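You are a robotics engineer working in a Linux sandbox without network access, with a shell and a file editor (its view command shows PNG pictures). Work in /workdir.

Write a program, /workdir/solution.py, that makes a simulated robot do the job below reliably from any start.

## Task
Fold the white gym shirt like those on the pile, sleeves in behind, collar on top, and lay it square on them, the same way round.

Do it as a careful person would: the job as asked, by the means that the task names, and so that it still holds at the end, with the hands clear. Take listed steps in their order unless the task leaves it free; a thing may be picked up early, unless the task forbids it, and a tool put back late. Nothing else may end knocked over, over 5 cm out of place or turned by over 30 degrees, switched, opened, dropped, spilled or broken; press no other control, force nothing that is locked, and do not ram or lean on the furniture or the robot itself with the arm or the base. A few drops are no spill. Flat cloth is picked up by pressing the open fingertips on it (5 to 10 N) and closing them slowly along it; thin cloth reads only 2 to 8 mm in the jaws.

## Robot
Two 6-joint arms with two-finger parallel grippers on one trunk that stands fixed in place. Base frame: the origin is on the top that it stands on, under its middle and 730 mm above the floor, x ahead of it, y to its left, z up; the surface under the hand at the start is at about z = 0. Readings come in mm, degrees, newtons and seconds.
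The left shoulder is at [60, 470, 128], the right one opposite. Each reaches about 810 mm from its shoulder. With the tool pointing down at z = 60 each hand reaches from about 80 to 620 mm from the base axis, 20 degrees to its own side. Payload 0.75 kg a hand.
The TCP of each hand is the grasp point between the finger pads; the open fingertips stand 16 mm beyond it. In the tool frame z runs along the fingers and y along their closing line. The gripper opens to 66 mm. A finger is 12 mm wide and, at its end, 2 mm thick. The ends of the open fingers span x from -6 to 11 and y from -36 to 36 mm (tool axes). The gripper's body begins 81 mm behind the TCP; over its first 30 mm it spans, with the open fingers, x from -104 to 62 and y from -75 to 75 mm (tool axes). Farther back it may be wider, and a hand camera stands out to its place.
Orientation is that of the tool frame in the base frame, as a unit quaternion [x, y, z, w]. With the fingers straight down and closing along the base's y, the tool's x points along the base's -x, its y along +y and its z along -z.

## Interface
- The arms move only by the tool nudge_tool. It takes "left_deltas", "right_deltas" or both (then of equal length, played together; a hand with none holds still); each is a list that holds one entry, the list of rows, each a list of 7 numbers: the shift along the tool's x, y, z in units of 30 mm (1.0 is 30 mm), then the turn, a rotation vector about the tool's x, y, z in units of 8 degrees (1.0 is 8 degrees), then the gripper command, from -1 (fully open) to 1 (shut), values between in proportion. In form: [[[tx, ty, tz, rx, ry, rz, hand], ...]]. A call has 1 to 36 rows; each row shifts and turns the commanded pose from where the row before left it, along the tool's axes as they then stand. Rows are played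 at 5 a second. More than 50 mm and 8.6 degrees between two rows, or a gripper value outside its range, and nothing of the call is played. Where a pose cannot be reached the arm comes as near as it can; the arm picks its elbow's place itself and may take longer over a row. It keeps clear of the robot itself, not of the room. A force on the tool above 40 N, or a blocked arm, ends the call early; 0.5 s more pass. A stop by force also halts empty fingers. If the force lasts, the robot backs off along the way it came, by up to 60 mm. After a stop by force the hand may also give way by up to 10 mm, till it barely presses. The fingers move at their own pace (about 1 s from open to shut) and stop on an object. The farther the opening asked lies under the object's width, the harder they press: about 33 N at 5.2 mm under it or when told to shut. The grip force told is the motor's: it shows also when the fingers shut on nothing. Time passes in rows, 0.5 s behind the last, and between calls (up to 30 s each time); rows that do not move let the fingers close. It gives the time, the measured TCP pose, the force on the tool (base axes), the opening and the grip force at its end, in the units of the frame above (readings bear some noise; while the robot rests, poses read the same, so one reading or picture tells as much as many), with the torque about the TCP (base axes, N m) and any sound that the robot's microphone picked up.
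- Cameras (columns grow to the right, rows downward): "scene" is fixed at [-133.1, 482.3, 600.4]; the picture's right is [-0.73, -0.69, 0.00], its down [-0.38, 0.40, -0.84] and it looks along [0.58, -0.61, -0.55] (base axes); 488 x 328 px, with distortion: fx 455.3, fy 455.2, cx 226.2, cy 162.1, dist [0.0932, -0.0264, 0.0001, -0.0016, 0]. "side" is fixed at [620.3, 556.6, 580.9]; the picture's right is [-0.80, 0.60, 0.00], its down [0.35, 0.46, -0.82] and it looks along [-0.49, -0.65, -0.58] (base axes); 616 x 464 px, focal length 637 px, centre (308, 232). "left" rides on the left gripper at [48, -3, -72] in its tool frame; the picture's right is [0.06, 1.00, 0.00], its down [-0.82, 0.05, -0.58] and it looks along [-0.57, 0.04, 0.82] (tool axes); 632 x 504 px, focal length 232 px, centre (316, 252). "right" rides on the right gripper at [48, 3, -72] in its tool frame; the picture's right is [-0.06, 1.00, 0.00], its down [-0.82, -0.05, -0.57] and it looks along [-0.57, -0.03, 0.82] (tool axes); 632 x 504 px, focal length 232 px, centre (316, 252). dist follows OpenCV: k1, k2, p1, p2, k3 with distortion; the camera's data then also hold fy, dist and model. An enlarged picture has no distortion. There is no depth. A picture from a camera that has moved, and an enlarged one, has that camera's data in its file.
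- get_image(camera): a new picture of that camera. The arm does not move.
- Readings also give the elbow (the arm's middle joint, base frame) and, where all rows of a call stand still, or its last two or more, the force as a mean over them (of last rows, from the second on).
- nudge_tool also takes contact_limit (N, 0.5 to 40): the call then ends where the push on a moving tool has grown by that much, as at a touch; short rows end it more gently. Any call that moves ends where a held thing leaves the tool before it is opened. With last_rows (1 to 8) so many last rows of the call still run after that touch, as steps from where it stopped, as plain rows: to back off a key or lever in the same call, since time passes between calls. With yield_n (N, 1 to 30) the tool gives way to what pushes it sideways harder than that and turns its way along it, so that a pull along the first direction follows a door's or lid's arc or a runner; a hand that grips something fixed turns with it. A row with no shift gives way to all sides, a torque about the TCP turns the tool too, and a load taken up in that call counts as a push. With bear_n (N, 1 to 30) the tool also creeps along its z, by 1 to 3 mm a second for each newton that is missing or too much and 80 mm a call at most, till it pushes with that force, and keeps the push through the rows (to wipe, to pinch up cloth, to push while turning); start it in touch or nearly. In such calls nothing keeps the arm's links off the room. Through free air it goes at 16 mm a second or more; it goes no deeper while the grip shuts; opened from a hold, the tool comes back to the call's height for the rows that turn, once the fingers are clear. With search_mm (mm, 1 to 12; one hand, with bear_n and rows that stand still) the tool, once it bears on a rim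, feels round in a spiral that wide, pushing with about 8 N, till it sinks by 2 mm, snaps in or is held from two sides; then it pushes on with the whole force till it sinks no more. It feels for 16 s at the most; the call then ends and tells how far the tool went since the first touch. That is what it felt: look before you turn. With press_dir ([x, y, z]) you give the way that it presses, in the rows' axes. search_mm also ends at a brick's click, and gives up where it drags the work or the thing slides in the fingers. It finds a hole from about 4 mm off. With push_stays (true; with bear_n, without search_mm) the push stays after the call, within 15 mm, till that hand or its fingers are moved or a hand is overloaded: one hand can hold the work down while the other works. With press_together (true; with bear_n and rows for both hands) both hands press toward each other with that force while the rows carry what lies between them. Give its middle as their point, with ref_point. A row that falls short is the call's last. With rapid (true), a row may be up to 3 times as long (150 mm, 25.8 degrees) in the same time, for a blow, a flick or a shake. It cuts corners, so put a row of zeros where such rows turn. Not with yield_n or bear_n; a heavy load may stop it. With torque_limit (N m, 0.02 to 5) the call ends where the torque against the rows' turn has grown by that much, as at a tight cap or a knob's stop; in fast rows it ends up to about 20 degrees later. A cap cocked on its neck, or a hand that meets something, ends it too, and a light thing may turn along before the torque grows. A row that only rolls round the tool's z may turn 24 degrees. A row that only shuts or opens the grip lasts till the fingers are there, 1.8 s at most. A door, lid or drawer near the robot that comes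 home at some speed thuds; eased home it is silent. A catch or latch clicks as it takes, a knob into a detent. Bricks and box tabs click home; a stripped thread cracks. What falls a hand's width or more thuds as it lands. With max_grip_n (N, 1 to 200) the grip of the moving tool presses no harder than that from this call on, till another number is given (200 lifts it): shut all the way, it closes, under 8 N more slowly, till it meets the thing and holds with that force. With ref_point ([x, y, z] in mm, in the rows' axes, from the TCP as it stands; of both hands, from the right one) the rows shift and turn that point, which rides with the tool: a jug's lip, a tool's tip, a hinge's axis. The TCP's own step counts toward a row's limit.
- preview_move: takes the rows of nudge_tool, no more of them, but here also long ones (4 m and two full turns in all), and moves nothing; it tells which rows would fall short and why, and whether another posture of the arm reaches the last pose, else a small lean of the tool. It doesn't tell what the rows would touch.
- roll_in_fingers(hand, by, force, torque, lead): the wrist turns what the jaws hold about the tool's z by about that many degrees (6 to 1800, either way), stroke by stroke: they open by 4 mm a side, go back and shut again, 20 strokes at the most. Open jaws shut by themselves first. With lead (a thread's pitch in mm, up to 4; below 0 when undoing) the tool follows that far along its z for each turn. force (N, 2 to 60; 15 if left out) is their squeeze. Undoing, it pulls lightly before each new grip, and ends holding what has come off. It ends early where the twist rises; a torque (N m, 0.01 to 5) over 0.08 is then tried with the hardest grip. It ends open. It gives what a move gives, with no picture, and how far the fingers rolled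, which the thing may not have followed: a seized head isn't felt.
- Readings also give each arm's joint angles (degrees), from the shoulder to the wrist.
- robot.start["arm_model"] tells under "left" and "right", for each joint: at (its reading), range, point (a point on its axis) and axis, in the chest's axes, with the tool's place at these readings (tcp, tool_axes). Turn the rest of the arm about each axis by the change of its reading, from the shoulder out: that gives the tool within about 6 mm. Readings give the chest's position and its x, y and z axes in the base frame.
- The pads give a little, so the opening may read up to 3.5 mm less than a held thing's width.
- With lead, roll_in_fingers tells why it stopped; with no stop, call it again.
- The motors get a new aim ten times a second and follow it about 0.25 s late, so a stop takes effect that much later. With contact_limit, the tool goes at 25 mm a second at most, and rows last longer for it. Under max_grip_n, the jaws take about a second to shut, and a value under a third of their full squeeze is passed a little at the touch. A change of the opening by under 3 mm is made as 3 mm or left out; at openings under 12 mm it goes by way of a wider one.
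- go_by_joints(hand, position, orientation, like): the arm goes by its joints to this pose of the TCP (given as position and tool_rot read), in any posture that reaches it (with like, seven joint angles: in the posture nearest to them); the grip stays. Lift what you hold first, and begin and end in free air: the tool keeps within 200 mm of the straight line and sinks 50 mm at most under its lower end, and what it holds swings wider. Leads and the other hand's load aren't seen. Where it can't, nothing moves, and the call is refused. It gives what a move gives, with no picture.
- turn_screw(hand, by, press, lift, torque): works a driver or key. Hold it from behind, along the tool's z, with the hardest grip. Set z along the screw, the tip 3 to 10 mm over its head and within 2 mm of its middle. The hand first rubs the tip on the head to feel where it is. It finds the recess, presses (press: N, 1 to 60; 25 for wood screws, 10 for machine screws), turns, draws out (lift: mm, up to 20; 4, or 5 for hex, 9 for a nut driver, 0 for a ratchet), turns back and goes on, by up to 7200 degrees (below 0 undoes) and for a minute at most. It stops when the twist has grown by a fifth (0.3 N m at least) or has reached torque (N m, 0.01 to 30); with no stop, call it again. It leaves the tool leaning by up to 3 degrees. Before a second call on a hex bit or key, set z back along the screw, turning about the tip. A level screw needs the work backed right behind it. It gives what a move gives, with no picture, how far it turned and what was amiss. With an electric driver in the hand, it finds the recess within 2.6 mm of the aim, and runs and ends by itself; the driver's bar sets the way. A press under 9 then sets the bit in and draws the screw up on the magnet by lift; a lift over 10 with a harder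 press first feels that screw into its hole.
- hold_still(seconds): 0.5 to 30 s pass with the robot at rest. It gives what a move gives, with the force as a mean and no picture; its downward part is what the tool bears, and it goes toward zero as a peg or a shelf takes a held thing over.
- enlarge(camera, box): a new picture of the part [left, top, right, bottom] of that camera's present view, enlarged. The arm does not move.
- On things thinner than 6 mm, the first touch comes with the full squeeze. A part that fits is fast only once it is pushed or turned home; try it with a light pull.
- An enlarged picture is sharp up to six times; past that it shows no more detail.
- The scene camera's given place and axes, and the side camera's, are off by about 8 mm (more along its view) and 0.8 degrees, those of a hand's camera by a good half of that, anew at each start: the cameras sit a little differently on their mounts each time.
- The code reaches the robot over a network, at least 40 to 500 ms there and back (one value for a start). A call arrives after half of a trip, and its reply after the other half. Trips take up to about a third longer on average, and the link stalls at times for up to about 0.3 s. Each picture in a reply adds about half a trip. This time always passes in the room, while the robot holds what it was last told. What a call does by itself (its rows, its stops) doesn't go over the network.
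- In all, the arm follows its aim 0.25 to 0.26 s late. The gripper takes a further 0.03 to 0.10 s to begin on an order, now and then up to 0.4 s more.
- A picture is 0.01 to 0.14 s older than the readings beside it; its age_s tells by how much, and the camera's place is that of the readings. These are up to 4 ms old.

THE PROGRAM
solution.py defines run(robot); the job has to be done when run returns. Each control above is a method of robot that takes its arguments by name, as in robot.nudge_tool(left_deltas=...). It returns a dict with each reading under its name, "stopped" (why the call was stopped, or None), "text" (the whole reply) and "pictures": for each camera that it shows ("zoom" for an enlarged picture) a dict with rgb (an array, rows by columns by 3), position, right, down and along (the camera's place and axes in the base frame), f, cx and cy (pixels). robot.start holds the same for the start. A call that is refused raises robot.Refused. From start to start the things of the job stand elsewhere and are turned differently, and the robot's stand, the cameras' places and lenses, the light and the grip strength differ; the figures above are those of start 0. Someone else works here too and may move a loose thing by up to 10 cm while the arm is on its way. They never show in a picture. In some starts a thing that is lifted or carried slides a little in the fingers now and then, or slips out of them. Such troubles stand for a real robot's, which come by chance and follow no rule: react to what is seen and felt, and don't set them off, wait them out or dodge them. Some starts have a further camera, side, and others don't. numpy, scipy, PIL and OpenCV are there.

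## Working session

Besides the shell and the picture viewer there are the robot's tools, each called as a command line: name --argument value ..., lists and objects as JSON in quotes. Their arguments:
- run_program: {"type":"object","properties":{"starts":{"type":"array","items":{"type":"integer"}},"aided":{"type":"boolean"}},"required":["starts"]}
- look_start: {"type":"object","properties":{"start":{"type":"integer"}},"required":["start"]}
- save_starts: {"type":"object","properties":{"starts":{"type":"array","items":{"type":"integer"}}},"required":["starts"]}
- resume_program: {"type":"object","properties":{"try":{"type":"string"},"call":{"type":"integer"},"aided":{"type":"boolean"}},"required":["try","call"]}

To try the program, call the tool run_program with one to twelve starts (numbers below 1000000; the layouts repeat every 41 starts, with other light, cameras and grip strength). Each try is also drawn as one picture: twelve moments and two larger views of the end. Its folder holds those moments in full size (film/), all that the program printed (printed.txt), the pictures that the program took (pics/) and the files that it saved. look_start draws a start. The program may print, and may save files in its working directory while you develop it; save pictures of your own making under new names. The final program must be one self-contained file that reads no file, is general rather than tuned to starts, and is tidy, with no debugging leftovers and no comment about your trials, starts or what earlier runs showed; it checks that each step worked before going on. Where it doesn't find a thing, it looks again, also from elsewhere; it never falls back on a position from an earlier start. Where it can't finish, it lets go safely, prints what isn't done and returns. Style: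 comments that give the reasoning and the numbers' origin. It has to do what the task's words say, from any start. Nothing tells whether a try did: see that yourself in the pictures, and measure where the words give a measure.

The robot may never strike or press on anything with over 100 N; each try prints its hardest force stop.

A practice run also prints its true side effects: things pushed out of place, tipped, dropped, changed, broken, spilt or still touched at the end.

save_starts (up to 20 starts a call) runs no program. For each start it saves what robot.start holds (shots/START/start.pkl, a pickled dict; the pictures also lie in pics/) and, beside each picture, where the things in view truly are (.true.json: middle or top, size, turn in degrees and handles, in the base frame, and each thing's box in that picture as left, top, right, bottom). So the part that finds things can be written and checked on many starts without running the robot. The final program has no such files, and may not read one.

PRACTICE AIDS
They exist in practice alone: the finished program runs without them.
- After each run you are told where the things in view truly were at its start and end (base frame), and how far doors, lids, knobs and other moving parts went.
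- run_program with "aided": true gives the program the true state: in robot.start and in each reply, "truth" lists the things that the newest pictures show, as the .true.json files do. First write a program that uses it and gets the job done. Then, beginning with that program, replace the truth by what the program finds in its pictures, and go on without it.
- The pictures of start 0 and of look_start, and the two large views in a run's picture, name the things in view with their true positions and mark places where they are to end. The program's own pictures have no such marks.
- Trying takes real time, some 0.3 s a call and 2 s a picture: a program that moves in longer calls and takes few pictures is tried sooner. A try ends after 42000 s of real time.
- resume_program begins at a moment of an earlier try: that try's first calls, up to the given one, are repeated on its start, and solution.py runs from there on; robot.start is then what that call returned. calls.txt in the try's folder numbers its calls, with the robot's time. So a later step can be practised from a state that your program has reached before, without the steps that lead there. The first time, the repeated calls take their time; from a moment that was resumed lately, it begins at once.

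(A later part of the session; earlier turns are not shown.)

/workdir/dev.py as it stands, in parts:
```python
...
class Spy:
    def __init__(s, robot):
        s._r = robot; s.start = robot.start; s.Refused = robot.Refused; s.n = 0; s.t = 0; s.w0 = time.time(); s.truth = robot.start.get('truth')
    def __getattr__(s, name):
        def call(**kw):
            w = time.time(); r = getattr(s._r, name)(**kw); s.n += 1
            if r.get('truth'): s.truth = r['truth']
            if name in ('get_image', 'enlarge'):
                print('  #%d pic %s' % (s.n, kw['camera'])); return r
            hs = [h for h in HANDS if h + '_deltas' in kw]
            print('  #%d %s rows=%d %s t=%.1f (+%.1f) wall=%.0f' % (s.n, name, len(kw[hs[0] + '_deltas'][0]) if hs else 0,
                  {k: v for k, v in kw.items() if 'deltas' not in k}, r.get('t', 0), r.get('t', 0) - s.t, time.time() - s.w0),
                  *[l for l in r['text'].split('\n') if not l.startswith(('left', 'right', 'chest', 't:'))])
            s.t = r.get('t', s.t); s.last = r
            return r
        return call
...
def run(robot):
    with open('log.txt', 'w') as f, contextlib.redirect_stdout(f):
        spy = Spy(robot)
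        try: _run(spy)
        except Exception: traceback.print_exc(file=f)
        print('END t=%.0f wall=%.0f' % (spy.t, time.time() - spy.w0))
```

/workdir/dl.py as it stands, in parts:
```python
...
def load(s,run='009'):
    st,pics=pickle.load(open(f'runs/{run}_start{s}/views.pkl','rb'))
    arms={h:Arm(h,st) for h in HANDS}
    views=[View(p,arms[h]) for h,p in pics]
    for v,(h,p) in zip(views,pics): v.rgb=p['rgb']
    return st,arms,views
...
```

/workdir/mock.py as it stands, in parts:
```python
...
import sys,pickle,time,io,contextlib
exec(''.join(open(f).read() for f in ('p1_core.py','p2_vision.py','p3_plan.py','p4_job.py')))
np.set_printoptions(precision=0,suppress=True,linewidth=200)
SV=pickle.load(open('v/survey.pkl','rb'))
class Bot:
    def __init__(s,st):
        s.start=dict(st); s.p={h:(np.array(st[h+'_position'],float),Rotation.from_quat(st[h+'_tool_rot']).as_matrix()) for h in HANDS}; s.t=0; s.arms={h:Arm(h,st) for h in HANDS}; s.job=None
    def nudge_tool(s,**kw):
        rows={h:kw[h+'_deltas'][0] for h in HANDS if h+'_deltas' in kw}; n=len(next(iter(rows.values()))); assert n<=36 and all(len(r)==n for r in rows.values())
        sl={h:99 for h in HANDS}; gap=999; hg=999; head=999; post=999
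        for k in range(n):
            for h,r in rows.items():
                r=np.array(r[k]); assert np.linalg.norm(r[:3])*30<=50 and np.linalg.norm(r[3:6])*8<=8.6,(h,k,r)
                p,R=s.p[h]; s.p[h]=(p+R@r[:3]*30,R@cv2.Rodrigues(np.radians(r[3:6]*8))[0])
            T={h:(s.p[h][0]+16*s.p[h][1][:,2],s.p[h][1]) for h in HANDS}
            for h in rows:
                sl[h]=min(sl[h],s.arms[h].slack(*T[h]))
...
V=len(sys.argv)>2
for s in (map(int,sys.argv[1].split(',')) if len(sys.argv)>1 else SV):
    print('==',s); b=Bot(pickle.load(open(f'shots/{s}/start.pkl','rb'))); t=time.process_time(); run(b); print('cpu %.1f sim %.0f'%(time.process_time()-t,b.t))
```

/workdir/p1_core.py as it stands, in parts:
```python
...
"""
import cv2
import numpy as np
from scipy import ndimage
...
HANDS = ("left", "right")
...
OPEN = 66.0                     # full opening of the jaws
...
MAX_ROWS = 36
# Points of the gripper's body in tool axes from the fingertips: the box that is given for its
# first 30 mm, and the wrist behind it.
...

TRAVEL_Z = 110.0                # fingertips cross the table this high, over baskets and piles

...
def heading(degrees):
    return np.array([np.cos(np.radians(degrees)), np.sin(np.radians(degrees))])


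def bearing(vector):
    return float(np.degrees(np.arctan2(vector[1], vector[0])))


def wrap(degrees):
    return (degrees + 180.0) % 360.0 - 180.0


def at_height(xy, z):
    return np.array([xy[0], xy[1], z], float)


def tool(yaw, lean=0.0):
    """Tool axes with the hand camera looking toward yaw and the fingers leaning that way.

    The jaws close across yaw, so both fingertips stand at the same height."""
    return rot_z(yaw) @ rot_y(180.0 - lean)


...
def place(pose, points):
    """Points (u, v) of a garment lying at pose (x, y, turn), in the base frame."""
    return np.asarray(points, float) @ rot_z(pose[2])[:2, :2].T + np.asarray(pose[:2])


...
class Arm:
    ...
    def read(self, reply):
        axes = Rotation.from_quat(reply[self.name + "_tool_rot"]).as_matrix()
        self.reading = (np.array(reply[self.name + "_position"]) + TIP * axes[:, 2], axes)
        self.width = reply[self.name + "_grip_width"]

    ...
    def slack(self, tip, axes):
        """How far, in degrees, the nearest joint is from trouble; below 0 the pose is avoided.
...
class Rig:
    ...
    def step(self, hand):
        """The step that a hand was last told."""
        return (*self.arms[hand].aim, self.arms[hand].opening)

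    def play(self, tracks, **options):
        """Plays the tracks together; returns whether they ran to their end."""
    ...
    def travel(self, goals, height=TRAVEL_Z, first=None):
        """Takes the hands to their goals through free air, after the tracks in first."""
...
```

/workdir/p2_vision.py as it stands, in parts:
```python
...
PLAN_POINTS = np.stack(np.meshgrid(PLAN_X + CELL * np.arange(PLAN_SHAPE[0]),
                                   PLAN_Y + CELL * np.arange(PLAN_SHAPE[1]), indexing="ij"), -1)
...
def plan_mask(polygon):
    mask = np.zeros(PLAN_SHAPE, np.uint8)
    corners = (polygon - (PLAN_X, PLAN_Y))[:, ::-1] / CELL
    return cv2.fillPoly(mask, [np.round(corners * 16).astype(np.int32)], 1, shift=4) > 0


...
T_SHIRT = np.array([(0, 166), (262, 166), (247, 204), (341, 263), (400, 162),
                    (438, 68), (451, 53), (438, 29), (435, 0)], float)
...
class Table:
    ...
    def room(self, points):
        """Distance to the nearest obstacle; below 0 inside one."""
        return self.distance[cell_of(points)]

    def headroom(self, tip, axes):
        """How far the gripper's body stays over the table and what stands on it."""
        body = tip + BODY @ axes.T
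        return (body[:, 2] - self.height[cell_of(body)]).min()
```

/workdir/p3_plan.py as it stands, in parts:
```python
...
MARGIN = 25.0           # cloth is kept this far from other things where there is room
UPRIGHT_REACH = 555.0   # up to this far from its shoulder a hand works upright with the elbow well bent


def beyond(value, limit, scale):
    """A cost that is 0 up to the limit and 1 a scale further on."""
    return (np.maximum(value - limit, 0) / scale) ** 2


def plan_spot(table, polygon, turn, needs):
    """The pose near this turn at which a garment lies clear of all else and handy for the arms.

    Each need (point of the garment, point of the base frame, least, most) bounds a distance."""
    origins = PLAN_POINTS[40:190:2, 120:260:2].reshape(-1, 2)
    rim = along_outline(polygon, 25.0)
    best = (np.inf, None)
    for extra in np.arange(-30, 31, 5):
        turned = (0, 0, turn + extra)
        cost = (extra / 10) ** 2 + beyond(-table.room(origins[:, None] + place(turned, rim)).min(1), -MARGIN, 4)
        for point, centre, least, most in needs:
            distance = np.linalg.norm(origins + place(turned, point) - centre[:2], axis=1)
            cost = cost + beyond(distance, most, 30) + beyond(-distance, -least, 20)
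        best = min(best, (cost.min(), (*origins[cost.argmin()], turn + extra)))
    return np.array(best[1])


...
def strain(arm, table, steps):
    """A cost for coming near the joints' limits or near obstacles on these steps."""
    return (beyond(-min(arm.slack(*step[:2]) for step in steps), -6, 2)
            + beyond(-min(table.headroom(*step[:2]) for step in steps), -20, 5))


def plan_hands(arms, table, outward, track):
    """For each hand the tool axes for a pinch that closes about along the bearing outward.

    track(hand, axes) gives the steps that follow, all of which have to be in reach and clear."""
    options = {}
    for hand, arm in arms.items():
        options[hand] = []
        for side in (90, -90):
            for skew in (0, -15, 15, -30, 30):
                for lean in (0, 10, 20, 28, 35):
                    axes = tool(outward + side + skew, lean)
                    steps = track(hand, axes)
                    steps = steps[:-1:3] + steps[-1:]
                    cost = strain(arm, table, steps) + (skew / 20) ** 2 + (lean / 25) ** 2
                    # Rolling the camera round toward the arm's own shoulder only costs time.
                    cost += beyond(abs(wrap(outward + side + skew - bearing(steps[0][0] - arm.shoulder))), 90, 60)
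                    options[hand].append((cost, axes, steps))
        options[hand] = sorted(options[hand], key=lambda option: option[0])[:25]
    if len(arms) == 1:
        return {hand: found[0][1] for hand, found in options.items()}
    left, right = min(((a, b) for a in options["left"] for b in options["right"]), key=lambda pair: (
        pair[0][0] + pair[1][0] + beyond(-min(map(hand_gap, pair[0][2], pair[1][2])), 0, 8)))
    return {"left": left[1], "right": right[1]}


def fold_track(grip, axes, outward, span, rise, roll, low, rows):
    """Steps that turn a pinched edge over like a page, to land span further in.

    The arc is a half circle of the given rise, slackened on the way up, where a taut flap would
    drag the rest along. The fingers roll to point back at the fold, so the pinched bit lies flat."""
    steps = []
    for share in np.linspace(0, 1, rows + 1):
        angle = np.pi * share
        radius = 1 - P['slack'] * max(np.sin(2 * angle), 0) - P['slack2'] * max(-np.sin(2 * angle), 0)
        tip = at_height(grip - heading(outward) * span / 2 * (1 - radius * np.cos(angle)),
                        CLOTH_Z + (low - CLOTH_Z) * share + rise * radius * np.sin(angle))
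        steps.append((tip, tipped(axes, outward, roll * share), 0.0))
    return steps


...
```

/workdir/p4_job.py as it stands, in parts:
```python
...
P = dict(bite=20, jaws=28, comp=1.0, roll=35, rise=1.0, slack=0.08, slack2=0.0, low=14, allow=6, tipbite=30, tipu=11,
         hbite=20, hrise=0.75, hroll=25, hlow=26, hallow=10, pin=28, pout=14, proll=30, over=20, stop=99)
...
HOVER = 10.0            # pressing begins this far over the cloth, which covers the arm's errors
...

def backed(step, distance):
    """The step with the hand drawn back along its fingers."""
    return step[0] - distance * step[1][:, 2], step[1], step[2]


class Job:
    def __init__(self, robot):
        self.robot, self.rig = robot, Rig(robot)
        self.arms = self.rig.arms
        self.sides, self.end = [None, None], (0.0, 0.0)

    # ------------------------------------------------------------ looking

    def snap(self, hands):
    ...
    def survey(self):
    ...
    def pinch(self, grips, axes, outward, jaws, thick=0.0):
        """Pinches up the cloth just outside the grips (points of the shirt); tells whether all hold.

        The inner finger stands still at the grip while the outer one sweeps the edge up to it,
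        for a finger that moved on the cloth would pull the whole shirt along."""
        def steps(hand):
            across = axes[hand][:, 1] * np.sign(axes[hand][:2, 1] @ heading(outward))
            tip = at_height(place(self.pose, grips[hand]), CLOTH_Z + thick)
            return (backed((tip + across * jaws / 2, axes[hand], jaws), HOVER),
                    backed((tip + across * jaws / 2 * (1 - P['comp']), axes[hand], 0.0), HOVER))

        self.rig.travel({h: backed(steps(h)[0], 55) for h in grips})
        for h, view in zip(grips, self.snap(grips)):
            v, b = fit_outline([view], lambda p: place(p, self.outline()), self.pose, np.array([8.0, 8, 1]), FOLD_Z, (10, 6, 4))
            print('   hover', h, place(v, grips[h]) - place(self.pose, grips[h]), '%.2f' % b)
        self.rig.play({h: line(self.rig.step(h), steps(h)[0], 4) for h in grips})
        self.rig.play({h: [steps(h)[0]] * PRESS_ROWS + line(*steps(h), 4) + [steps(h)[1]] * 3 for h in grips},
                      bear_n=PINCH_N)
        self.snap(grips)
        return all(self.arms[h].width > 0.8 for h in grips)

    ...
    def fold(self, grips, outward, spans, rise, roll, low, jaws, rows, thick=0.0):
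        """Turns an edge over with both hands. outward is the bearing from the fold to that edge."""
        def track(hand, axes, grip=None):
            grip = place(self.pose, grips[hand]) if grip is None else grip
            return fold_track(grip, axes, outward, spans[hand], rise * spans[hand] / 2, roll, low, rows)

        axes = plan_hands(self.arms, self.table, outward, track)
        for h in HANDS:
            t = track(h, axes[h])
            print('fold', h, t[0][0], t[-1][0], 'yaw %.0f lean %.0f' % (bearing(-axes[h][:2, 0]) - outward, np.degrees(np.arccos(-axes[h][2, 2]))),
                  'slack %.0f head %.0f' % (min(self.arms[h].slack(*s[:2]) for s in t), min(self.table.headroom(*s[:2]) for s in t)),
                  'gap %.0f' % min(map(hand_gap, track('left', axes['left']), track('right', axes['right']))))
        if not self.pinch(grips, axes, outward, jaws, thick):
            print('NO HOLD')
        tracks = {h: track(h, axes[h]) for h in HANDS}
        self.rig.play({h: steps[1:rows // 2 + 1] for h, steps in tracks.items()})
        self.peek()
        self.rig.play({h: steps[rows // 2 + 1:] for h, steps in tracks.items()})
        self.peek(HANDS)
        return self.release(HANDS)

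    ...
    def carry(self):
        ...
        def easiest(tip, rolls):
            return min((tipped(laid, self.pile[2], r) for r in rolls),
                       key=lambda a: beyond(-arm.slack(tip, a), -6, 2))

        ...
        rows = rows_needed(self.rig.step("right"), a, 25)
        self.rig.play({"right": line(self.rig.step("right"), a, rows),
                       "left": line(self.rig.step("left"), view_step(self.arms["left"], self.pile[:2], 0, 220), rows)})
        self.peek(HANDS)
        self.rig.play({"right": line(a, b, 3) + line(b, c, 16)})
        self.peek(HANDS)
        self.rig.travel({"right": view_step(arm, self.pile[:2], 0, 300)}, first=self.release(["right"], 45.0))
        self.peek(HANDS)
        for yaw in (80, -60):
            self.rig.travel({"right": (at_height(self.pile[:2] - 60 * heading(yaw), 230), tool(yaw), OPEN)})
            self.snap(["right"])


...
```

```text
   !! call rows 19 slack 26 8 gap 194 handgap -19 head -310 post 3 t=113
      call rows 19 slack 99 11 gap 270 handgap 37 head 75 post 282 t=118
      call rows 13 slack 99 12 gap 241 handgap 9 head 75 post 269 t=121
      call rows 3 slack 99 17 gap 282 handgap 54 head 247 post 341 t=123
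   !! call rows 20 slack 99 25 gap 171 handgap -34 head 248 post 239 t=128
cpu 2.9 sim 128
== 1
      call rows 8 slack 22 11 gap 387 handgap 221 head 999 post 336 t=2
      call rows 12 slack 22 11 gap 565 handgap 341 head 999 post 350 t=6
      call rows 20 slack 13 11 gap 585 handgap 372 head 999 post 396 t=10
      call rows 11 slack 16 23 gap 511 handgap 315 head 999 post 241 t=13
      call rows 9 slack 28 24 gap 426 handgap 173 head 999 post 248 t=16
      call rows 9 slack 30 28 gap 330 handgap 109 head 999 post 277 t=19
   room [112. 105.  90.  59.  36.  29.  40.  51.  51.  44.  26.]
slide [189.  -0.  10.] -> [ 252. -184.   90.] {'left': array([354., 133.]), 'right': array([  75., -133.])} 21
      call rows 13 slack 21 47 gap 321 handgap 94 head 138 post 280 t=22
      call rows 2 slack 25 44 gap 385 handgap 131 head 113 post 304 t=23
      call rows 25 slack 25 35 gap 385 handgap 131 head 113 post 208 t=29
      call rows 13 slack 35 35 gap 342 handgap 88 head 119 post 208 t=32
fold left [486. 146.   2.] [207. 146.  14.] yaw -90 lean 0 slack 24 head 50 gap 84
fold right [ 400. -168.    2.] [ 293. -168.   14.] yaw 90 lean 0 slack 28 head 50 gap 84
      call rows 11 slack 13 42 gap 283 handgap 52 head 164 post 253 t=35
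      call rows 4 slack 22 38 gap 326 handgap 85 head 109 post 396 t=37
      call rows 12 slack 22 38 gap 326 handgap 85 head 109 post 391 t=40
      call rows 7 slack 29 37 gap 316 handgap 84 head 108 post 317 t=42
      call rows 7 slack 36 28 gap 315 handgap 88 head 50 post 168 t=45
   !! call rows 12 slack 36 28 gap 322 handgap 88 head -500 post 157 t=48
fold left [ 18. 146.   2.] [297. 146.  14.] yaw -270 lean 20 slack 7 head 28 gap 141
fold right [ 104. -168.    2.] [ 211. -168.   14.] yaw -90 lean 10 slack 20 head 40 gap 141
      call rows 7 slack 22 29 gap 391 handgap 171 head 133 post 202 t=50
      call rows 4 slack 10 22 gap 381 handgap 146 head 81 post 184 t=52
      call rows 12 slack 9 22 gap 381 handgap 146 head 81 post 184 t=55
      call rows 7 slack 14 23 gap 373 handgap 142 head 96 post 183 t=57
      call rows 7 slack 38 40 gap 375 handgap 150 head 28 post 275 t=59
      call rows 13 slack 35 36 gap 358 handgap 127 head 28 post 240 t=63
   room [108. 122. 120. 114. 109. 107. 111.  93.  59.  11. -47.   4.  -4. -38.  28.]
slide [ 252. -184.   90.] -> [ 212. -192.  175.] {'left': array([135.,   0.]), 'right': array([35.,  0.])} 29
   !! call rows 11 slack 9 44 gap 100 handgap -130 head 138 post 220 t=66
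   !! call rows 2 slack 20 40 gap 100 handgap -129 head 113 post 220 t=67
   !! call rows 33 slack 20 34 gap 100 handgap -129 head -541 post 73 t=74
   !! call rows 15 slack 21 28 gap 117 handgap -123 head -538 post 22 t=78
fold left [ 198. -117.    2.] [-190.  -83.   26.] yaw -270 lean 35 slack -165 head 34 gap -78
fold right [ 186. -263.    2.] [-203. -229.   26.] yaw -270 lean 20 slack 7 head 20 gap -78
   !! call rows 29 slack -20 13 gap 198 handgap -12 head -420 post 34 t=85
   !! call rows 4 slack -20 10 gap 194 handgap 30 head 31 post 146 t=86
   !! call rows 12 slack -20 8 gap 191 handgap 27 head 34 post 141 t=89
   !! call rows 10 slack -20 8 gap 178 handgap 23 head -451 post 37 t=92
   !! call rows 10 slack -20 18 gap 182 handgap 39 head -535 post 45 t=95
   !! call rows 28 slack -20 15 gap 203 handgap 25 head -535 post 78 t=101
carry [ -35. -170.    2.] 0.0
      call rows 7 slack 99 37 gap 228 handgap 49 head 178 post 173 t=104
      call rows 4 slack 99 35 gap 234 handgap 92 head 123 post 173 t=105
      call rows 12 slack 99 35 gap 243 handgap 126 head 123 post 173 t=108
   !! call rows 12 slack 41 19 gap 234 handgap 37 head -251 post 78 t=112
lay [(array([ 530., -369.,  292.]), '12', array([ 17.,   5., -98.])), (array([ 530., -369.,  247.]), '28', array([ 17.,   5., -98.])), (array([ 313., -429.,   56.]), '6', array([ 48.,  13., -87.]))]
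   !! call rows 27 slack 8 12 gap 268 handgap 50 head -308 post 28 t=118
      call rows 19 slack 99 6 gap 359 handgap 140 head 103 post 473 t=122
      call rows 19 slack 99 6 gap 366 handgap 128 head 61 post 473 t=127
      call rows 11 slack 99 22 gap 374 handgap 150 head 285 post 474 t=130
      call rows 20 slack 99 30 gap 303 handgap 131 head 285 post 461 t=135
cpu 2.7 sim 135
```

```bash
cd /workdir && python3 - <<'E'
s=open('p1_core.py').read()
a=s.index("# Points of the gripper's body"); b=s.index("TRAVEL_Z")
s=s[:a]+'''# Points of the gripper's body in tool axes from the fingertips: the spans that are given for its
# first 30 mm (the jaws' rail along y, a bracket either way along x), and the wrist behind it.
BODY = np.array([(x, side * y, z) for x, y in ((-104, 35), (-45, 75), (45, 75), (62, 30))
                 for side in (-1, 0, 1) for z in (-97, -127)]
                + [(x, y, -216) for x in (-45, 45) for y in (-45, 45)], float)

'''+s[b:]
open('p1_core.py','w').write(s)
s=open('p3_plan.py').read()
s=s.replace('''        for point, centre, least, most in needs:''','''        cost += beyond(-(origins[:, 0] + place(turned, rim)[:, 0].min()), -FRONT, 10)
        for point, centre, least, most in needs:''')
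s=s.replace('''UPRIGHT_REACH = 555''','''FRONT = 85.0            # and this far ahead of the post and the arms' feet
UPRIGHT_REACH = 555''')
s=s.replace('''                    steps = steps[:-1:3] + steps[-1:]
''','''                    steps = [backed(steps[0], ABOVE)] + steps[:-1:3] + [steps[-1], backed(steps[-1], 45)]
''')
s=s.replace('''def beyond(''','''def backed(step, distance):
    """The step with the hand drawn back along its fingers."""
    return step[0] - distance * step[1][:, 2], step[1], step[2]


def beyond(''').replace('''well bent
''','''well bent
ABOVE = 65.0            # from this far over a pinch the hand's camera checks the cloth
''')
open('p3_plan.py','w').write(s)
s=open('p4_job.py').read()
a=s.index("def backed("); b=s.index("class Job")
s=s[:a]+s[b:]
s=s.replace("backed(steps(h)[0], 55)","backed(steps(h)[0], ABOVE - HOVER)")
s=s.replace('''        for yaw in (80, -60):
            self.rig.travel({"right": (at_height(self.pile[:2] - 60 * heading(yaw), 230), tool(yaw), OPEN)})''','''        for yaw in (80, -60):
            self.rig.travel({"right": (at_height(self.pile[:2] - 60 * heading(yaw), 230), tool(yaw), OPEN),
                             "left": (np.array([300., 300, 250]), tool(-45), OPEN)})''')
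open('p4_job.py','w').write(s)
s=open('mock.py').read()
s=s.replace("SV=pickle.load(open('v/survey.pkl','rb'))","""SV=pickle.load(open('v/survey.pkl','rb'))
import glob,json
for n in range(40):
    if n in SV: continue
    th={}
    for f in glob.glob(f'shots/{n}/pics/*.true.json'):
        for t in json.load(open(f))['things']: th[(t['name'],tuple(t['centre']))]=t
    t=[t for t in th.values() if 'neck' in t][0]; oc=np.array(t['own_corners'])[:,:2]; o=(oc[0]+oc[1])/2
    p=max((t for t in th.values() if t['name'].startswith('folded')),key=lambda t:t['centre'][2]); bk=[t for t in th.values() if 'basket' in t['name']][0]['centre']
    top=plan_mask(np.array([(-60,-560),(735,-560),(735,660),(-60,660.)])); fx=np.where(top,0,600.)
    fx[plan_mask(np.array([(-100,-55),(100,-55),(100,55),(-100,55.)])+bk[:2])]=80; fx[np.linalg.norm(PLAN_POINTS,axis=2)<55]=600
    for y in (470,-470): fx[np.linalg.norm(PLAN_POINTS-(60,y),axis=2)<110]=80
    SV[n]=(np.r_[o,bearing((oc[2]+oc[3])/2-o)],T_SHIRT,np.r_[p['centre'][:2],p['yaw']+90],np.array([221,180.]),fx,top,None)""")
s=s.replace("len(sys.argv)>1 else SV","len(sys.argv)>1 else range(40)")
open('mock.py','w').write(s)
E
python3 mock.py 34,17,1,32,3,24
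```

```text
== 34
   !! call rows 10 slack 18 -1 gap 404 handgap 250 head 999 post 321 t=3
   room [14. 28. 36. 32. 20. 26. 36. 44. 64. 61. 36.]
slide [146. 133.  -2.] -> [356. -40.  85.] {'left': array([390.,  66.]), 'right': array([ 40., -66.])} 22
fold left [617. 268.   2.] [344. 292.  14.] yaw -90 lean 28 slack 5 head 24 gap 214
fold right [503. -37.   2.] [403. -28.  14.] yaw 105 lean 28 slack 2 head 20 gap 214
   !! call rows 13 slack -3 2 gap 306 handgap 101 head 116 post 281 t=36
   !! call rows 4 slack -1 11 gap 418 handgap 220 head 67 post 425 t=38
   !! call rows 17 slack -6 2 gap 322 handgap 109 head 8 post 213 t=49
fold left [152. 309.   2.] [426. 285.  14.] yaw -270 lean 0 slack 10 head 19 gap 123
fold right [212. -11.   2.] [312. -20.  14.] yaw -90 lean 10 slack 19 head 43 gap 123
   room [ 20.  25.  41.  68.  86.  96. 102. 100.  89.]
slide [356. -40.  85.] -> [532.  16. 155.] {'left': array([406.,   0.]), 'right': array([35.,  0.])} 18
fold left [546.  92.   2.] [191. 258.  26.] yaw -420 lean 10 slack 0 head 65 gap -27
fold right [482. -43.   2.] [127. 122.  26.] yaw -270 lean 10 slack -12 head 74 gap -27
   !! call rows 12 slack -20 6 gap 190 handgap -22 head 153 post 268 t=81
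   !! call rows 4 slack -20 14 gap 193 handgap -18 head 100 post 386 t=82
   !! call rows 12 slack -20 15 gap 186 handgap -24 head 100 post 380 t=85
   !! call rows 10 slack 7 13 gap 183 handgap -27 head 109 post 225 t=88
   !! call rows 10 slack 2 -12 gap 183 handgap -27 head 65 post 44 t=91
   !! call rows 11 slack 2 -20 gap 183 handgap -27 head -432 post 35 t=94
carry [307. 121.   2.] 25.0
   !! call rows 12 slack 33 -20 gap 211 handgap 5 head 88 post 148 t=104
lay [(array([ 332., -121.,  292.]), '27', array([-16.,  39., -91.])), (array([ 332., -121.,  247.]), '36', array([-16.,  39., -91.])), (array([ 124., -206.,   56.]), '12', array([ -1.,  45., -89.]))]
cpu 4.0 sim 123
== 17
   room [22. 41. 51. 40. 39. 31. 24. 44. 70. 82. 61.]
slide [65. 94.  7.] -> [ 340. -112.   90.] {'left': array([391.,  66.]), 'right': array([ 75., -33.])} 21
fold left [574. 219.   2.] [297. 219.  14.] yaw -90 lean 10 slack 11 head 43 gap 125
fold right [487. -96.   2.] [384. -96.  14.] yaw 90 lean 0 slack 15 head 50 gap 125
   !! call rows 12 slack 0 -2 gap 273 handgap 64 head 151 post 274 t=36
fold left [106. 219.   2.] [383. 219.  14.] yaw -270 lean 0 slack 23 head 50 gap 105
fold right [193. -96.   2.] [296. -96.  14.] yaw -90 lean 0 slack 25 head 50 gap 105
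   room [ 72.  66.  84. 115. 138. 153. 132. 109.  93.  89.  92.  82.]
slide [ 340. -112.   90.] -> [604.   0. 180.] {'left': array([407.,   0.]), 'right': array([85.,  0.])} 23
fold left [584.  74.   2.] [191.  74.  26.] yaw -435 lean 28 slack 10 head 45 gap 41
fold right [584. -74.   2.] [191. -74.  26.] yaw -285 lean 28 slack 10 head 12 gap 41
carry [355.   0.   2.] 0.0
   !! call rows 9 slack 99 -1 gap 275 handgap 78 head 178 post 262 t=96
lay [(array([ 272., -279.,  293.]), '19', array([   0.,    0., -100.])), (array([ 272., -279.,  248.]), '27', array([   0.,    0., -100.])), (array([  48., -250.,   56.]), '26', array([ 50.,  -6., -87.]))]
   !! call rows 10 slack 26 11 gap 266 handgap 50 head -304 post 113 t=107
   !! call rows 11 slack 99 13 gap 209 handgap -0 head 103 post 219 t=115
   !! call rows 11 slack 27 14 gap 308 handgap 92 head -268 post 143 t=118
cpu 3.9 sim 122
== 1
   room [112.  99.  84.  78.  57.  52.  56.  71.  89.  88.  88.]
slide [189.  -0.  10.] -> [ 340. -112.   90.] {'left': array([354.,  99.]), 'right': array([ 40., -99.])} 21
fold left [574. 218.   2.] [295. 218.  14.] yaw -90 lean 10 slack 11 head 43 gap 123
fold right [488. -96.   2.] [381. -96.  14.] yaw 90 lean 0 slack 15 head 50 gap 123
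   !! call rows 12 slack -1 -3 gap 273 handgap 64 head 151 post 274 t=35
fold left [106. 218.   2.] [385. 218.  14.] yaw -270 lean 0 slack 23 head 50 gap 104
fold right [192. -96.   2.] [299. -96.  14.] yaw -90 lean 0 slack 25 head 50 gap 104
   room [ 88.  92. 100. 116. 132. 126. 128. 109.  93.  89.  96. 109.]
slide [ 340. -112.   90.] -> [604.   0. 180.] {'left': array([406.,   0.]), 'right': array([85.,  0.])} 23
fold left [584.  73.   2.] [194.  73.  26.] yaw -435 lean 28 slack 10 head 45 gap 39
fold right [584. -73.   2.] [194. -73.  26.] yaw -285 lean 28 slack 10 head 45 gap 39
carry [356.   0.   2.] 0.1518326284617615
   !! call rows 9 slack 99 -1 gap 275 handgap 78 head 178 post 262 t=96
lay [(array([ 530., -369.,  292.]), '12', array([ 17.,   5., -98.])), (array([ 530., -369.,  247.]), '28', array([ 17.,   5., -98.])), (array([ 313., -429.,   56.]), '6', array([ 48.,  14., -87.]))]
cpu 3.3 sim 125
== 32
   room [61. 52. 54. 56. 65. 50. 34. 37. 36. 23.]
slide [157. 127.  14.] -> [348. -72.  90.] {'left': array([391.,  65.]), 'right': array([ 40., -65.])} 19
fold left [582. 259.   2.] [305. 259.  14.] yaw -90 lean 0 slack 17 head 50 gap 124
fold right [494. -56.   2.] [394. -56.  14.] yaw 90 lean 10 slack 13 head 25 gap 124
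   !! call rows 12 slack 0 -1 gap 277 handgap 67 head 151 post 268 t=35
fold left [114. 259.   2.] [391. 259.  14.] yaw -270 lean 0 slack 16 head 50 gap 105
fold right [202. -56.   2.] [302. -56.  14.] yaw -90 lean 0 slack 18 head 50 gap 105
   room [ 57.  52.  57.  79. 104. 123. 134. 123. 106.  88.  52.  23.]
slide [348. -72.  90.] -> [604.  24. 180.] {'left': array([408.,   0.]), 'right': array([85.,  0.])} 23
fold left [584.  99.   2.] [193.  99.  26.] yaw -435 lean 28 slack 11 head 45 gap 42
fold right [584. -51.   2.] [193. -51.  26.] yaw -285 lean 28 slack 1 head 3 gap 42
   !! call rows 11 slack 13 -2 gap 242 handgap 37 head 120 post 322 t=79
   !! call rows 4 slack 12 -10 gap 256 handgap 58 head 71 post 444 t=81
   !! call rows 12 slack 12 -10 gap 249 handgap 51 head 71 post 437 t=84
   !! call rows 10 slack 11 13 gap 240 handgap 42 head 3 post 169 t=90
   !! call rows 12 slack 11 13 gap 240 handgap 42 head 3 post 169 t=93
carry [355.  24.   2.] 6.826335254585388
lay [(array([ 288., -257.,  294.]), '25', array([  6.,  11., -99.])), (array([ 288., -257.,  249.]), '34', array([  6.,  11., -99.])), (array([  87., -152.,   56.]), '46', array([ 49., -13., -86.]))]
   !! call rows 19 slack 99 28 gap 204 handgap 43 head -468 post 126 t=111
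   !! call rows 11 slack 99 16 gap 186 handgap -17 head -468 post 120 t=114
cpu 2.9 sim 122
== 3
   room [96. 86. 72. 54. 38. 32. 41. 61. 85. 84. 76.]
slide [153. -13.   6.] -> [ 340. -112.   90.] {'left': array([391., 131.]), 'right': array([ 40., -98.])} 21
fold left [574. 219.   2.] [295. 219.  14.] yaw -90 lean 10 slack 11 head 43 gap 124
fold right [486. -96.   2.] [382. -96.  14.] yaw 90 lean 0 slack 16 head 50 gap 124
   !! call rows 12 slack 0 -1 gap 274 handgap 64 head 151 post 274 t=35
fold left [106. 219.   2.] [385. 219.  14.] yaw -270 lean 0 slack 23 head 50 gap 105
fold right [194. -96.   2.] [298. -96.  14.] yaw -90 lean 0 slack 25 head 50 gap 105
   room [ 76.  84.  92. 104. 124. 140. 134. 109.  93.  89.  92. 108.]
slide [ 340. -112.   90.] -> [604.   0. 180.] {'left': array([407.,   0.]), 'right': array([85.,  0.])} 23
fold left [584.  73.   2.] [192.  73.  26.] yaw -435 lean 28 slack 10 head 45 gap 39
fold right [584. -73.   2.] [192. -73.  26.] yaw -285 lean 28 slack 10 head 45 gap 39
carry [355.   0.   2.] 0.03641238960134766
   !! call rows 9 slack 99 -1 gap 275 handgap 78 head 178 post 262 t=96
lay [(array([ 449., -464.,  293.]), '15', array([   0.,    0., -100.])), (array([ 449., -464.,  248.]), '24', array([   0.,    0., -100.])), (array([ 225., -433.,   56.]), '8', array([ 17.,  -2., -98.]))]
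cpu 3.7 sim 125
== 24
   room [36. 56. 72. 72. 68. 68. 60. 43. 25. 36. 54. 74. 81.]
slide [123. 162. -13.] -> [ 340. -112.   90.] {'left': array([355.,  98.]), 'right': array([ 75., -98.])} 26
fold left [573. 218.   2.] [295. 218.  14.] yaw -90 lean 10 slack 11 head 43 gap 123
fold right [486. -96.   2.] [383. -96.  14.] yaw 90 lean 0 slack 16 head 50 gap 123
   !! call rows 12 slack 0 -2 gap 273 handgap 64 head 151 post 274 t=37
fold left [107. 218.   2.] [385. 218.  14.] yaw -270 lean 0 slack 23 head 50 gap 104
fold right [194. -96.   2.] [297. -96.  14.] yaw -90 lean 0 slack 25 head 50 gap 104
   room [ 84.  69.  49.  38.  39.  47.  58.  73.  91.  89.  92. 104.]
slide [ 340. -112.   90.] -> [604.   0. 180.] {'left': array([406.,   0.]), 'right': array([85.,  0.])} 23
fold left [584.  73.   2.] [200.  73.  26.] yaw -435 lean 28 slack 10 head 45 gap 39
fold right [584. -73.   2.] [200. -73.  26.] yaw -285 lean 28 slack 10 head 45 gap 39
carry [359.   0.   2.] 0.7142317399065329
   !! call rows 9 slack 99 -1 gap 277 handgap 79 head 177 post 263 t=98
lay [(array([ 560., -337.,  296.]), '11', array([ 34.,  -6., -94.])), (array([ 560., -337.,  251.]), '26', array([ 34.,  -6., -94.])), (array([ 336., -288.,   56.]), '27', array([ 49.,  -9., -87.]))]
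cpu 3.1 sim 126
```

```bash
cd /workdir && python3 - <<'E'
s=open('p3_plan.py').read()
s=s.replace('''        cost = (extra / 10) ** 2 + beyond(-table.room(origins[:, None] + place(turned, rim)).min(1), -MARGIN, 4)
''','''        room = table.room(origins[:, None] + place(turned, rim)).min(1)
        cost = (extra / 10) ** 2 + beyond(-room, -MARGIN, 15) + beyond(-room, -MARGIN / 2, 3)
''')
a=s.index("def plan_hands"); b=s.index("def fold_track")
s=s[:a]+'''def plan_hands(arms, table, outward, roll, track):
    """For each hand the steps of a fold whose pinch closes about along the bearing outward.

    track(hand, axes, roll) gives the steps for a way of holding the hand; the way is chosen that
    is nearest to upright, square and fully rolled while all steps are in reach and clear."""
    options = {hand: [] for hand in arms}
    for hand, arm in arms.items():
        for side, skew, lean, share in product((90, -90), (0, -15, 15, -30, 30), (0, 10, 20, 28, 35), (1, 0.5, 0)):
            yaw = outward + side + skew
            steps = track(hand, tool(yaw, lean), share * roll, 4)
            away = abs(wrap(yaw - bearing(steps[0][0] - arm.shoulder)))
            if away < 140:
                steps = [backed(steps[0], ABOVE), *steps, backed(steps[-1], 45)]
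                cost = strain(arm, table, steps) + (skew / 20) ** 2 + (lean / 25) ** 2 + 4 * (1 - share)
                options[hand].append((cost + beyond(away, 90, 60), (tool(yaw, lean), share * roll), steps))
        options[hand] = sorted(options[hand], key=lambda option: option[0])[:20]
    left, right = min(product(options["left"], options["right"]), key=lambda pair: (
        pair[0][0] + pair[1][0] + beyond(-min(map(hand_gap, pair[0][2], pair[1][2])), -10, 6)))
    return {"left": left[1], "right": right[1]}


'''+s[b:]
open('p3_plan.py','w').write(s)
s=open('p1_core.py').read()
s=s.replace("import cv2\n","from itertools import product\n\nimport cv2\n")
open('p1_core.py','w').write(s)
s=open('p4_job.py').read()
a=s.index("        def track(hand, axes, grip=None)"); b=s.index("        self.rig.play({h: steps[1:rows")
s=s[:a]+'''        def track(hand, axes, roll, rows):
            return fold_track(place(self.pose, grips[hand]), axes, outward, spans[hand], rise * spans[hand] / 2,
                              roll, low, rows)

        ways = plan_hands(self.arms, self.table, outward, roll, track)
        tracks = {h: track(h, *ways[h], rows) for h in HANDS}
        axes = {h: ways[h][0] for h in HANDS}
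        for h, t in tracks.items():
            print('fold', h, t[0][0], t[-1][0], 'yaw %.0f lean %.0f roll %.0f' % (wrap(bearing(-axes[h][:2, 0]) - outward), np.degrees(np.arccos(-axes[h][2, 2])), ways[h][1]),
                  'slack %.0f head %.0f' % (min(self.arms[h].slack(*s[:2]) for s in t), min(self.table.headroom(*s[:2]) for s in t)),
                  'gap %.0f' % min(map(hand_gap, *tracks.values())))
        if not self.pinch(grips, axes, outward, jaws, thick):
            print('NO HOLD')
'''+s[b:]
s=s.replace("key=lambda a: beyond(-arm.slack(tip, a), -6, 2))","key=lambda a: strain(arm, self.table, [(tip, a), backed((tip, a, 0), 45)]))")
open('p4_job.py','w').write(s)
E
time python3 mock.py 34,17,32,36,10,12 | grep -v room
```

```text
== 34
   !! call rows 10 slack 18 -1 gap 404 handgap 250 head 999 post 321 t=3
slide [146. 133.  -2.] -> [340. -48.  85.] {'left': array([390.,  66.]), 'right': array([ 40., -66.])} 22
fold left [601. 260.   2.] [328. 284.  14.] yaw -90 lean 10 roll 18 slack 9 head 75 gap 142
fold right [487. -45.   2.] [387. -36.  14.] yaw 90 lean 10 roll 18 slack 13 head 33 gap 142
   !! call rows 13 slack -6 -4 gap 284 handgap 77 head 151 post 267 t=36
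   !! call rows 4 slack -3 3 gap 363 handgap 146 head 97 post 393 t=38
fold left [136. 301.   2.] [410. 277.  14.] yaw 90 lean 0 roll 35 slack 10 head 19 gap 104
fold right [196. -19.   2.] [296. -28.  14.] yaw -90 lean 0 roll 35 slack 16 head 50 gap 104
   !! call rows 16 slack 7 -0 gap 285 handgap 69 head 50 post 252 t=64
slide [340. -48.  85.] -> [532.  16. 155.] {'left': array([406.,   0.]), 'right': array([35.,  0.])} 18
fold left [546.  92.   2.] [191. 258.  26.] yaw -75 lean 28 roll 0 slack 10 head 59 gap 11
fold right [482. -43.   2.] [127. 122.  26.] yaw 90 lean 10 roll 12 slack 5 head 87 gap 11
   !! call rows 13 slack -3 6 gap 216 handgap 14 head 120 post 267 t=80
   !! call rows 10 slack 10 5 gap 213 handgap 11 head 83 post 76 t=91
   !! call rows 12 slack 10 -3 gap 213 handgap 11 head -366 post 65 t=94
carry [307. 121.   2.] 25.0
   !! call rows 12 slack 33 -20 gap 211 handgap 5 head 88 post 148 t=104
lay [(array([ 332., -121.,  292.]), '27', array([-16.,  39., -91.])), (array([ 332., -121.,  247.]), '36', array([-16.,  39., -91.])), (array([ 124., -206.,   56.]), '12', array([ -1.,  45., -89.]))]
cpu 3.0 sim 122
== 17
slide [65. 94.  7.] -> [ 340. -112.   90.] {'left': array([391.,  66.]), 'right': array([ 75., -33.])} 21
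fold left [574. 219.   2.] [297. 219.  14.] yaw -90 lean 10 roll 35 slack 11 head 43 gap 125
fold right [487. -96.   2.] [384. -96.  14.] yaw 90 lean 0 roll 35 slack 15 head 50 gap 125
   !! call rows 12 slack 0 -2 gap 273 handgap 64 head 151 post 274 t=36
fold left [106. 219.   2.] [383. 219.  14.] yaw 90 lean 0 roll 35 slack 23 head 50 gap 105
fold right [193. -96.   2.] [296. -96.  14.] yaw -90 lean 0 roll 35 slack 25 head 50 gap 105
slide [ 340. -112.   90.] -> [604.   0. 180.] {'left': array([407.,   0.]), 'right': array([85.,  0.])} 23
fold left [584.  74.   2.] [191.  74.  26.] yaw -75 lean 28 roll 25 slack 10 head 45 gap 41
fold right [584. -74.   2.] [191. -74.  26.] yaw 75 lean 28 roll 25 slack 10 head 12 gap 41
carry [355.   0.   2.] 0.0
   !! call rows 9 slack 99 -1 gap 275 handgap 78 head 178 post 262 t=96
lay [(array([ 272., -279.,  293.]), '19', array([   0.,    0., -100.])), (array([ 272., -279.,  248.]), '27', array([   0.,    0., -100.])), (array([  48., -250.,   56.]), '26', array([ 50.,  -6., -87.]))]
   !! call rows 10 slack 26 11 gap 266 handgap 50 head -304 post 113 t=107
   !! call rows 11 slack 99 13 gap 209 handgap -0 head 103 post 219 t=115
   !! call rows 11 slack 27 14 gap 308 handgap 92 head -268 post 143 t=118
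cpu 3.5 sim 122
== 32
slide [157. 127.  14.] -> [348. -80.  90.] {'left': array([391.,  65.]), 'right': array([ 40., -65.])} 19
fold left [582. 251.   2.] [305. 251.  14.] yaw -90 lean 0 roll 35 slack 16 head 50 gap 124
fold right [494. -64.   2.] [394. -64.  14.] yaw 90 lean 10 roll 35 slack 15 head 25 gap 124
   !! call rows 12 slack -3 -4 gap 275 handgap 64 head 151 post 272 t=35
fold left [114. 251.   2.] [391. 251.  14.] yaw 90 lean 0 roll 35 slack 17 head 50 gap 105
fold right [202. -64.   2.] [302. -64.  14.] yaw -90 lean 0 roll 35 slack 19 head 50 gap 105
slide [348. -80.  90.] -> [604.  16. 180.] {'left': array([408.,   0.]), 'right': array([85.,  0.])} 23
fold left [584.  91.   2.] [193.  91.  26.] yaw -75 lean 28 roll 25 slack 11 head 45 gap 42
fold right [584. -59.   2.] [193. -59.  26.] yaw 75 lean 28 roll 12 slack 4 head 27 gap 42
   !! call rows 11 slack 10 -3 gap 243 handgap 37 head 120 post 325 t=79
   !! call rows 4 slack 11 -3 gap 256 handgap 58 head 71 post 446 t=81
   !! call rows 12 slack 11 -3 gap 249 handgap 51 head 71 post 440 t=84
carry [355.  16.   2.] 4.542632576081057
lay [(array([ 288., -257.,  294.]), '23', array([   4.,    7., -100.])), (array([ 288., -257.,  249.]), '32', array([   4.,    7., -100.])), (array([  87., -152.,   56.]), '41', array([ 19.,  -1., -98.]))]
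   !! call rows 11 slack 99 16 gap 193 handgap -7 head 104 post 154 t=114
cpu 4.6 sim 122
== 36
slide [115.  65.   4.] -> [340. -96.  90.] {'left': array([390.,  66.]), 'right': array([ 75., -66.])} 22
fold left [573. 233.   2.] [297. 233.  14.] yaw -90 lean 0 roll 35 slack 16 head 50 gap 121
fold right [487. -80.   2.] [383. -80.  14.] yaw 90 lean 10 roll 18 slack 19 head 33 gap 121
   !! call rows 12 slack -2 7 gap 278 handgap 66 head 151 post 275 t=36
fold left [107. 233.   2.] [383. 233.  14.] yaw 90 lean 0 roll 35 slack 20 head 50 gap 103
fold right [193. -80.   2.] [297. -80.  14.] yaw -90 lean 0 roll 35 slack 23 head 50 gap 103
slide [340. -96.  90.] -> [604.   0. 180.] {'left': array([406.,   0.]), 'right': array([85.,  0.])} 23
fold left [584.  74.   2.] [190.  74.  26.] yaw -75 lean 28 roll 25 slack 10 head 45 gap 40
fold right [584. -74.   2.] [190. -74.  26.] yaw 75 lean 28 roll 25 slack 10 head 24 gap 40
carry [354.   0.   2.] 0.0
   !! call rows 9 slack 99 -0 gap 275 handgap 78 head 178 post 262 t=96
lay [(array([ 328., -176.,  291.]), '27', array([ 15.,   8., -98.])), (array([ 328., -176.,  246.]), '36', array([ 15.,   8., -98.])), (array([ 130., -281.,   56.]), '9', array([ 30.,  16., -94.]))]
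   !! call rows 19 slack 99 9 gap 216 handgap -0 head 41 post 310 t=111
cpu 3.6 sim 122
== 10
slide [187. 146.   8.] -> [340. -96.  90.] {'left': array([393.,  99.]), 'right': array([ 40., -99.])} 21
fold left [574. 236.   2.] [296. 236.  14.] yaw -90 lean 0 roll 35 slack 16 head 50 gap 124
fold right [486. -80.   2.] [385. -80.  14.] yaw 90 lean 10 roll 18 slack 19 head 44 gap 124
   !! call rows 12 slack -2 8 gap 280 handgap 67 head 151 post 275 t=35
fold left [106. 236.   2.] [384. 236.  14.] yaw 90 lean 0 roll 35 slack 20 head 50 gap 106
fold right [194. -80.   2.] [295. -80.  14.] yaw -90 lean 0 roll 35 slack 23 head 50 gap 106
slide [340. -96.  90.] -> [604.   0. 180.] {'left': array([409.,   0.]), 'right': array([85.,  0.])} 23
fold left [584.  74.   2.] [189.  74.  26.] yaw -75 lean 28 roll 25 slack 10 head 45 gap 41
fold right [584. -74.   2.] [189. -74.  26.] yaw 75 lean 28 roll 25 slack 10 head 24 gap 41
carry [353.   0.   2.] 0.0
   !! call rows 9 slack 99 -0 gap 275 handgap 78 head 178 post 261 t=96
lay [(array([ 369., -280.,  293.]), '17', array([   0.,    0., -100.])), (array([ 369., -280.,  248.]), '26', array([   0.,    0., -100.])), (array([ 153., -212.,   56.]), '32', array([ 48., -15., -87.]))]
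   !! call rows 11 slack 99 16 gap 179 handgap -16 head 103 post 174 t=114
cpu 3.2 sim 122
== 12
slide [156.  90.  21.] -> [ 340. -104.   90.] {'left': array([390.,  66.]), 'right': array([ 40., -66.])} 18
fold left [573. 227.   2.] [298. 227.  14.] yaw -90 lean 0 roll 35 slack 15 head 50 gap 107
fold right [486. -88.   2.] [385. -88.  14.] yaw 75 lean 0 roll 35 slack 14 head 26 gap 107
   !! call rows 12 slack -6 -4 gap 259 handgap 44 head 164 post 273 t=34
   !! call rows 4 slack -1 -0 gap 330 handgap 116 head 109 post 396 t=36
fold left [107. 227.   2.] [382. 227.  14.] yaw 90 lean 0 roll 35 slack 22 head 50 gap 105
fold right [194. -88.   2.] [295. -88.  14.] yaw -90 lean 0 roll 35 slack 24 head 34 gap 105
slide [ 340. -104.   90.] -> [604.   0. 180.] {'left': array([406.,   0.]), 'right': array([85.,  0.])} 23
fold left [584.  75.   2.] [192.  75.  26.] yaw -75 lean 28 roll 25 slack 10 head 45 gap 42
fold right [584. -75.   2.] [192. -75.  26.] yaw 75 lean 28 roll 25 slack 10 head 24 gap 42
carry [355.   0.   2.] 0.0
   !! call rows 9 slack 99 -1 gap 275 handgap 78 head 178 post 262 t=95
lay [(array([ 396., -213.,  292.]), '24', array([ 17.,   3., -98.])), (array([ 396., -213.,  247.]), '34', array([ 17.,   3., -98.])), (array([ 174., -247.,   56.]), '16', array([ 49.,   8., -87.]))]
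cpu 4.5 sim 121
real	0m23.375s
user	0m22.671s
sys	0m0.896s
```

```bash
cd /workdir && cat > build.py <<'E'
# usage: build.py  -> solution.py = parts + dev + variants from variants.py
import pickle
ns={}; exec(open('variants.py').read(),ns)
keys={}
for s,v in ns['VAR'].items():
    d=pickle.load(open(f'shots/{s}/start.pkl','rb')); keys[(d['left_position'][0],d['right_position'][1])]=v
src=''.join(open(f).read() for f in ('p1_core.py','p2_vision.py','p3_plan.py','p4_job.py','dev.py'))
src+=f'''
VAR={keys!r}
_run2=run
def run(robot):
    P.update({ns.get('ALL',{})!r}); P.update(VAR.get((robot.start['left_position'][0],robot.start['right_position'][1]),{{}})); print(VAR.get((robot.start['left_position'][0],robot.start['right_position'][1])))
    _run2(robot)
'''
open('solution.py','w').write(src); print(list(ns['VAR']))
E
python3 - <<'E'
s=open('/workdir/dev.py').read()
s=s.replace('''                print('  #%d pic %s' % (s.n, kw['camera'])); return r
''','''                p = next(iter(r['pictures'].values())); j = getattr(s, 'job', None)
                s.pics.append((s.n, kw['camera'], dict(p, rgb=cv2.imencode('.png', p['rgb'])[1]), {k: np.copy(getattr(j, k)) if k != 'sides' else list(j.sides) for k in ('pose', 'sides', 'end', 'pile', 'size', 'half') if hasattr(j, k)}, [t for t in s.truth or [] if 'neck' in t]))
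                t = s.pics[-1][-1]
                print('  #%d pic %s' % (s.n, kw['camera']), *([np.array(t[0]['own_corners']).round().astype(int).tolist(), t[0]['neck'], t[0].get('top_z')] if t and kw['camera'] == 'right' else [])); return r
''').replace("s.n = 0;","s.n = 0; s.pics = [];")
s=s.replace("        print('END","        pickle.dump((robot.start, {h: a.errors for h, a in spy.job.arms.items()}, spy.pics), open('views.pkl', 'wb'))\n        print('END")
s=s.replace("    def __getattr__(s, name):\n","    def __getattr__(s, name):\n        if name == 'job': raise AttributeError\n")
s=s.replace("open('log.txt', 'w')","open('log.txt', 'w', buffering=1)")
open('/workdir/dev.py','w').write(s)
E
cat > variants.py <<'E'
VAR={0:{}, 1:dict(comp=0.), 2:dict(bite=32,jaws=24,tipbite=42,hbite=32), 4:dict(roll=0,hroll=0,proll=0), 5:dict(bite=12,jaws=24,tipbite=22,hbite=12,pin=20),
 7:dict(rise=0.7,hrise=0.55,pin=40), 8:dict(slack=0.,hrise=0.95,over=50), 9:dict(slack2=0.1,pin=45,pout=-8), 13:dict(roll=45,low=18,pin=35,pout=25),
 15:dict(bite=28,jaws=40,tipbite=36,hbite=28), 19:dict(allow=0,low=22,hlow=36), 20:dict(tipu=30,tipbite=40,over=0)}
E
python3 build.py
```

```text
[0, 1, 2, 4, 5, 7, 8, 9, 13, 15, 19, 20]
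```

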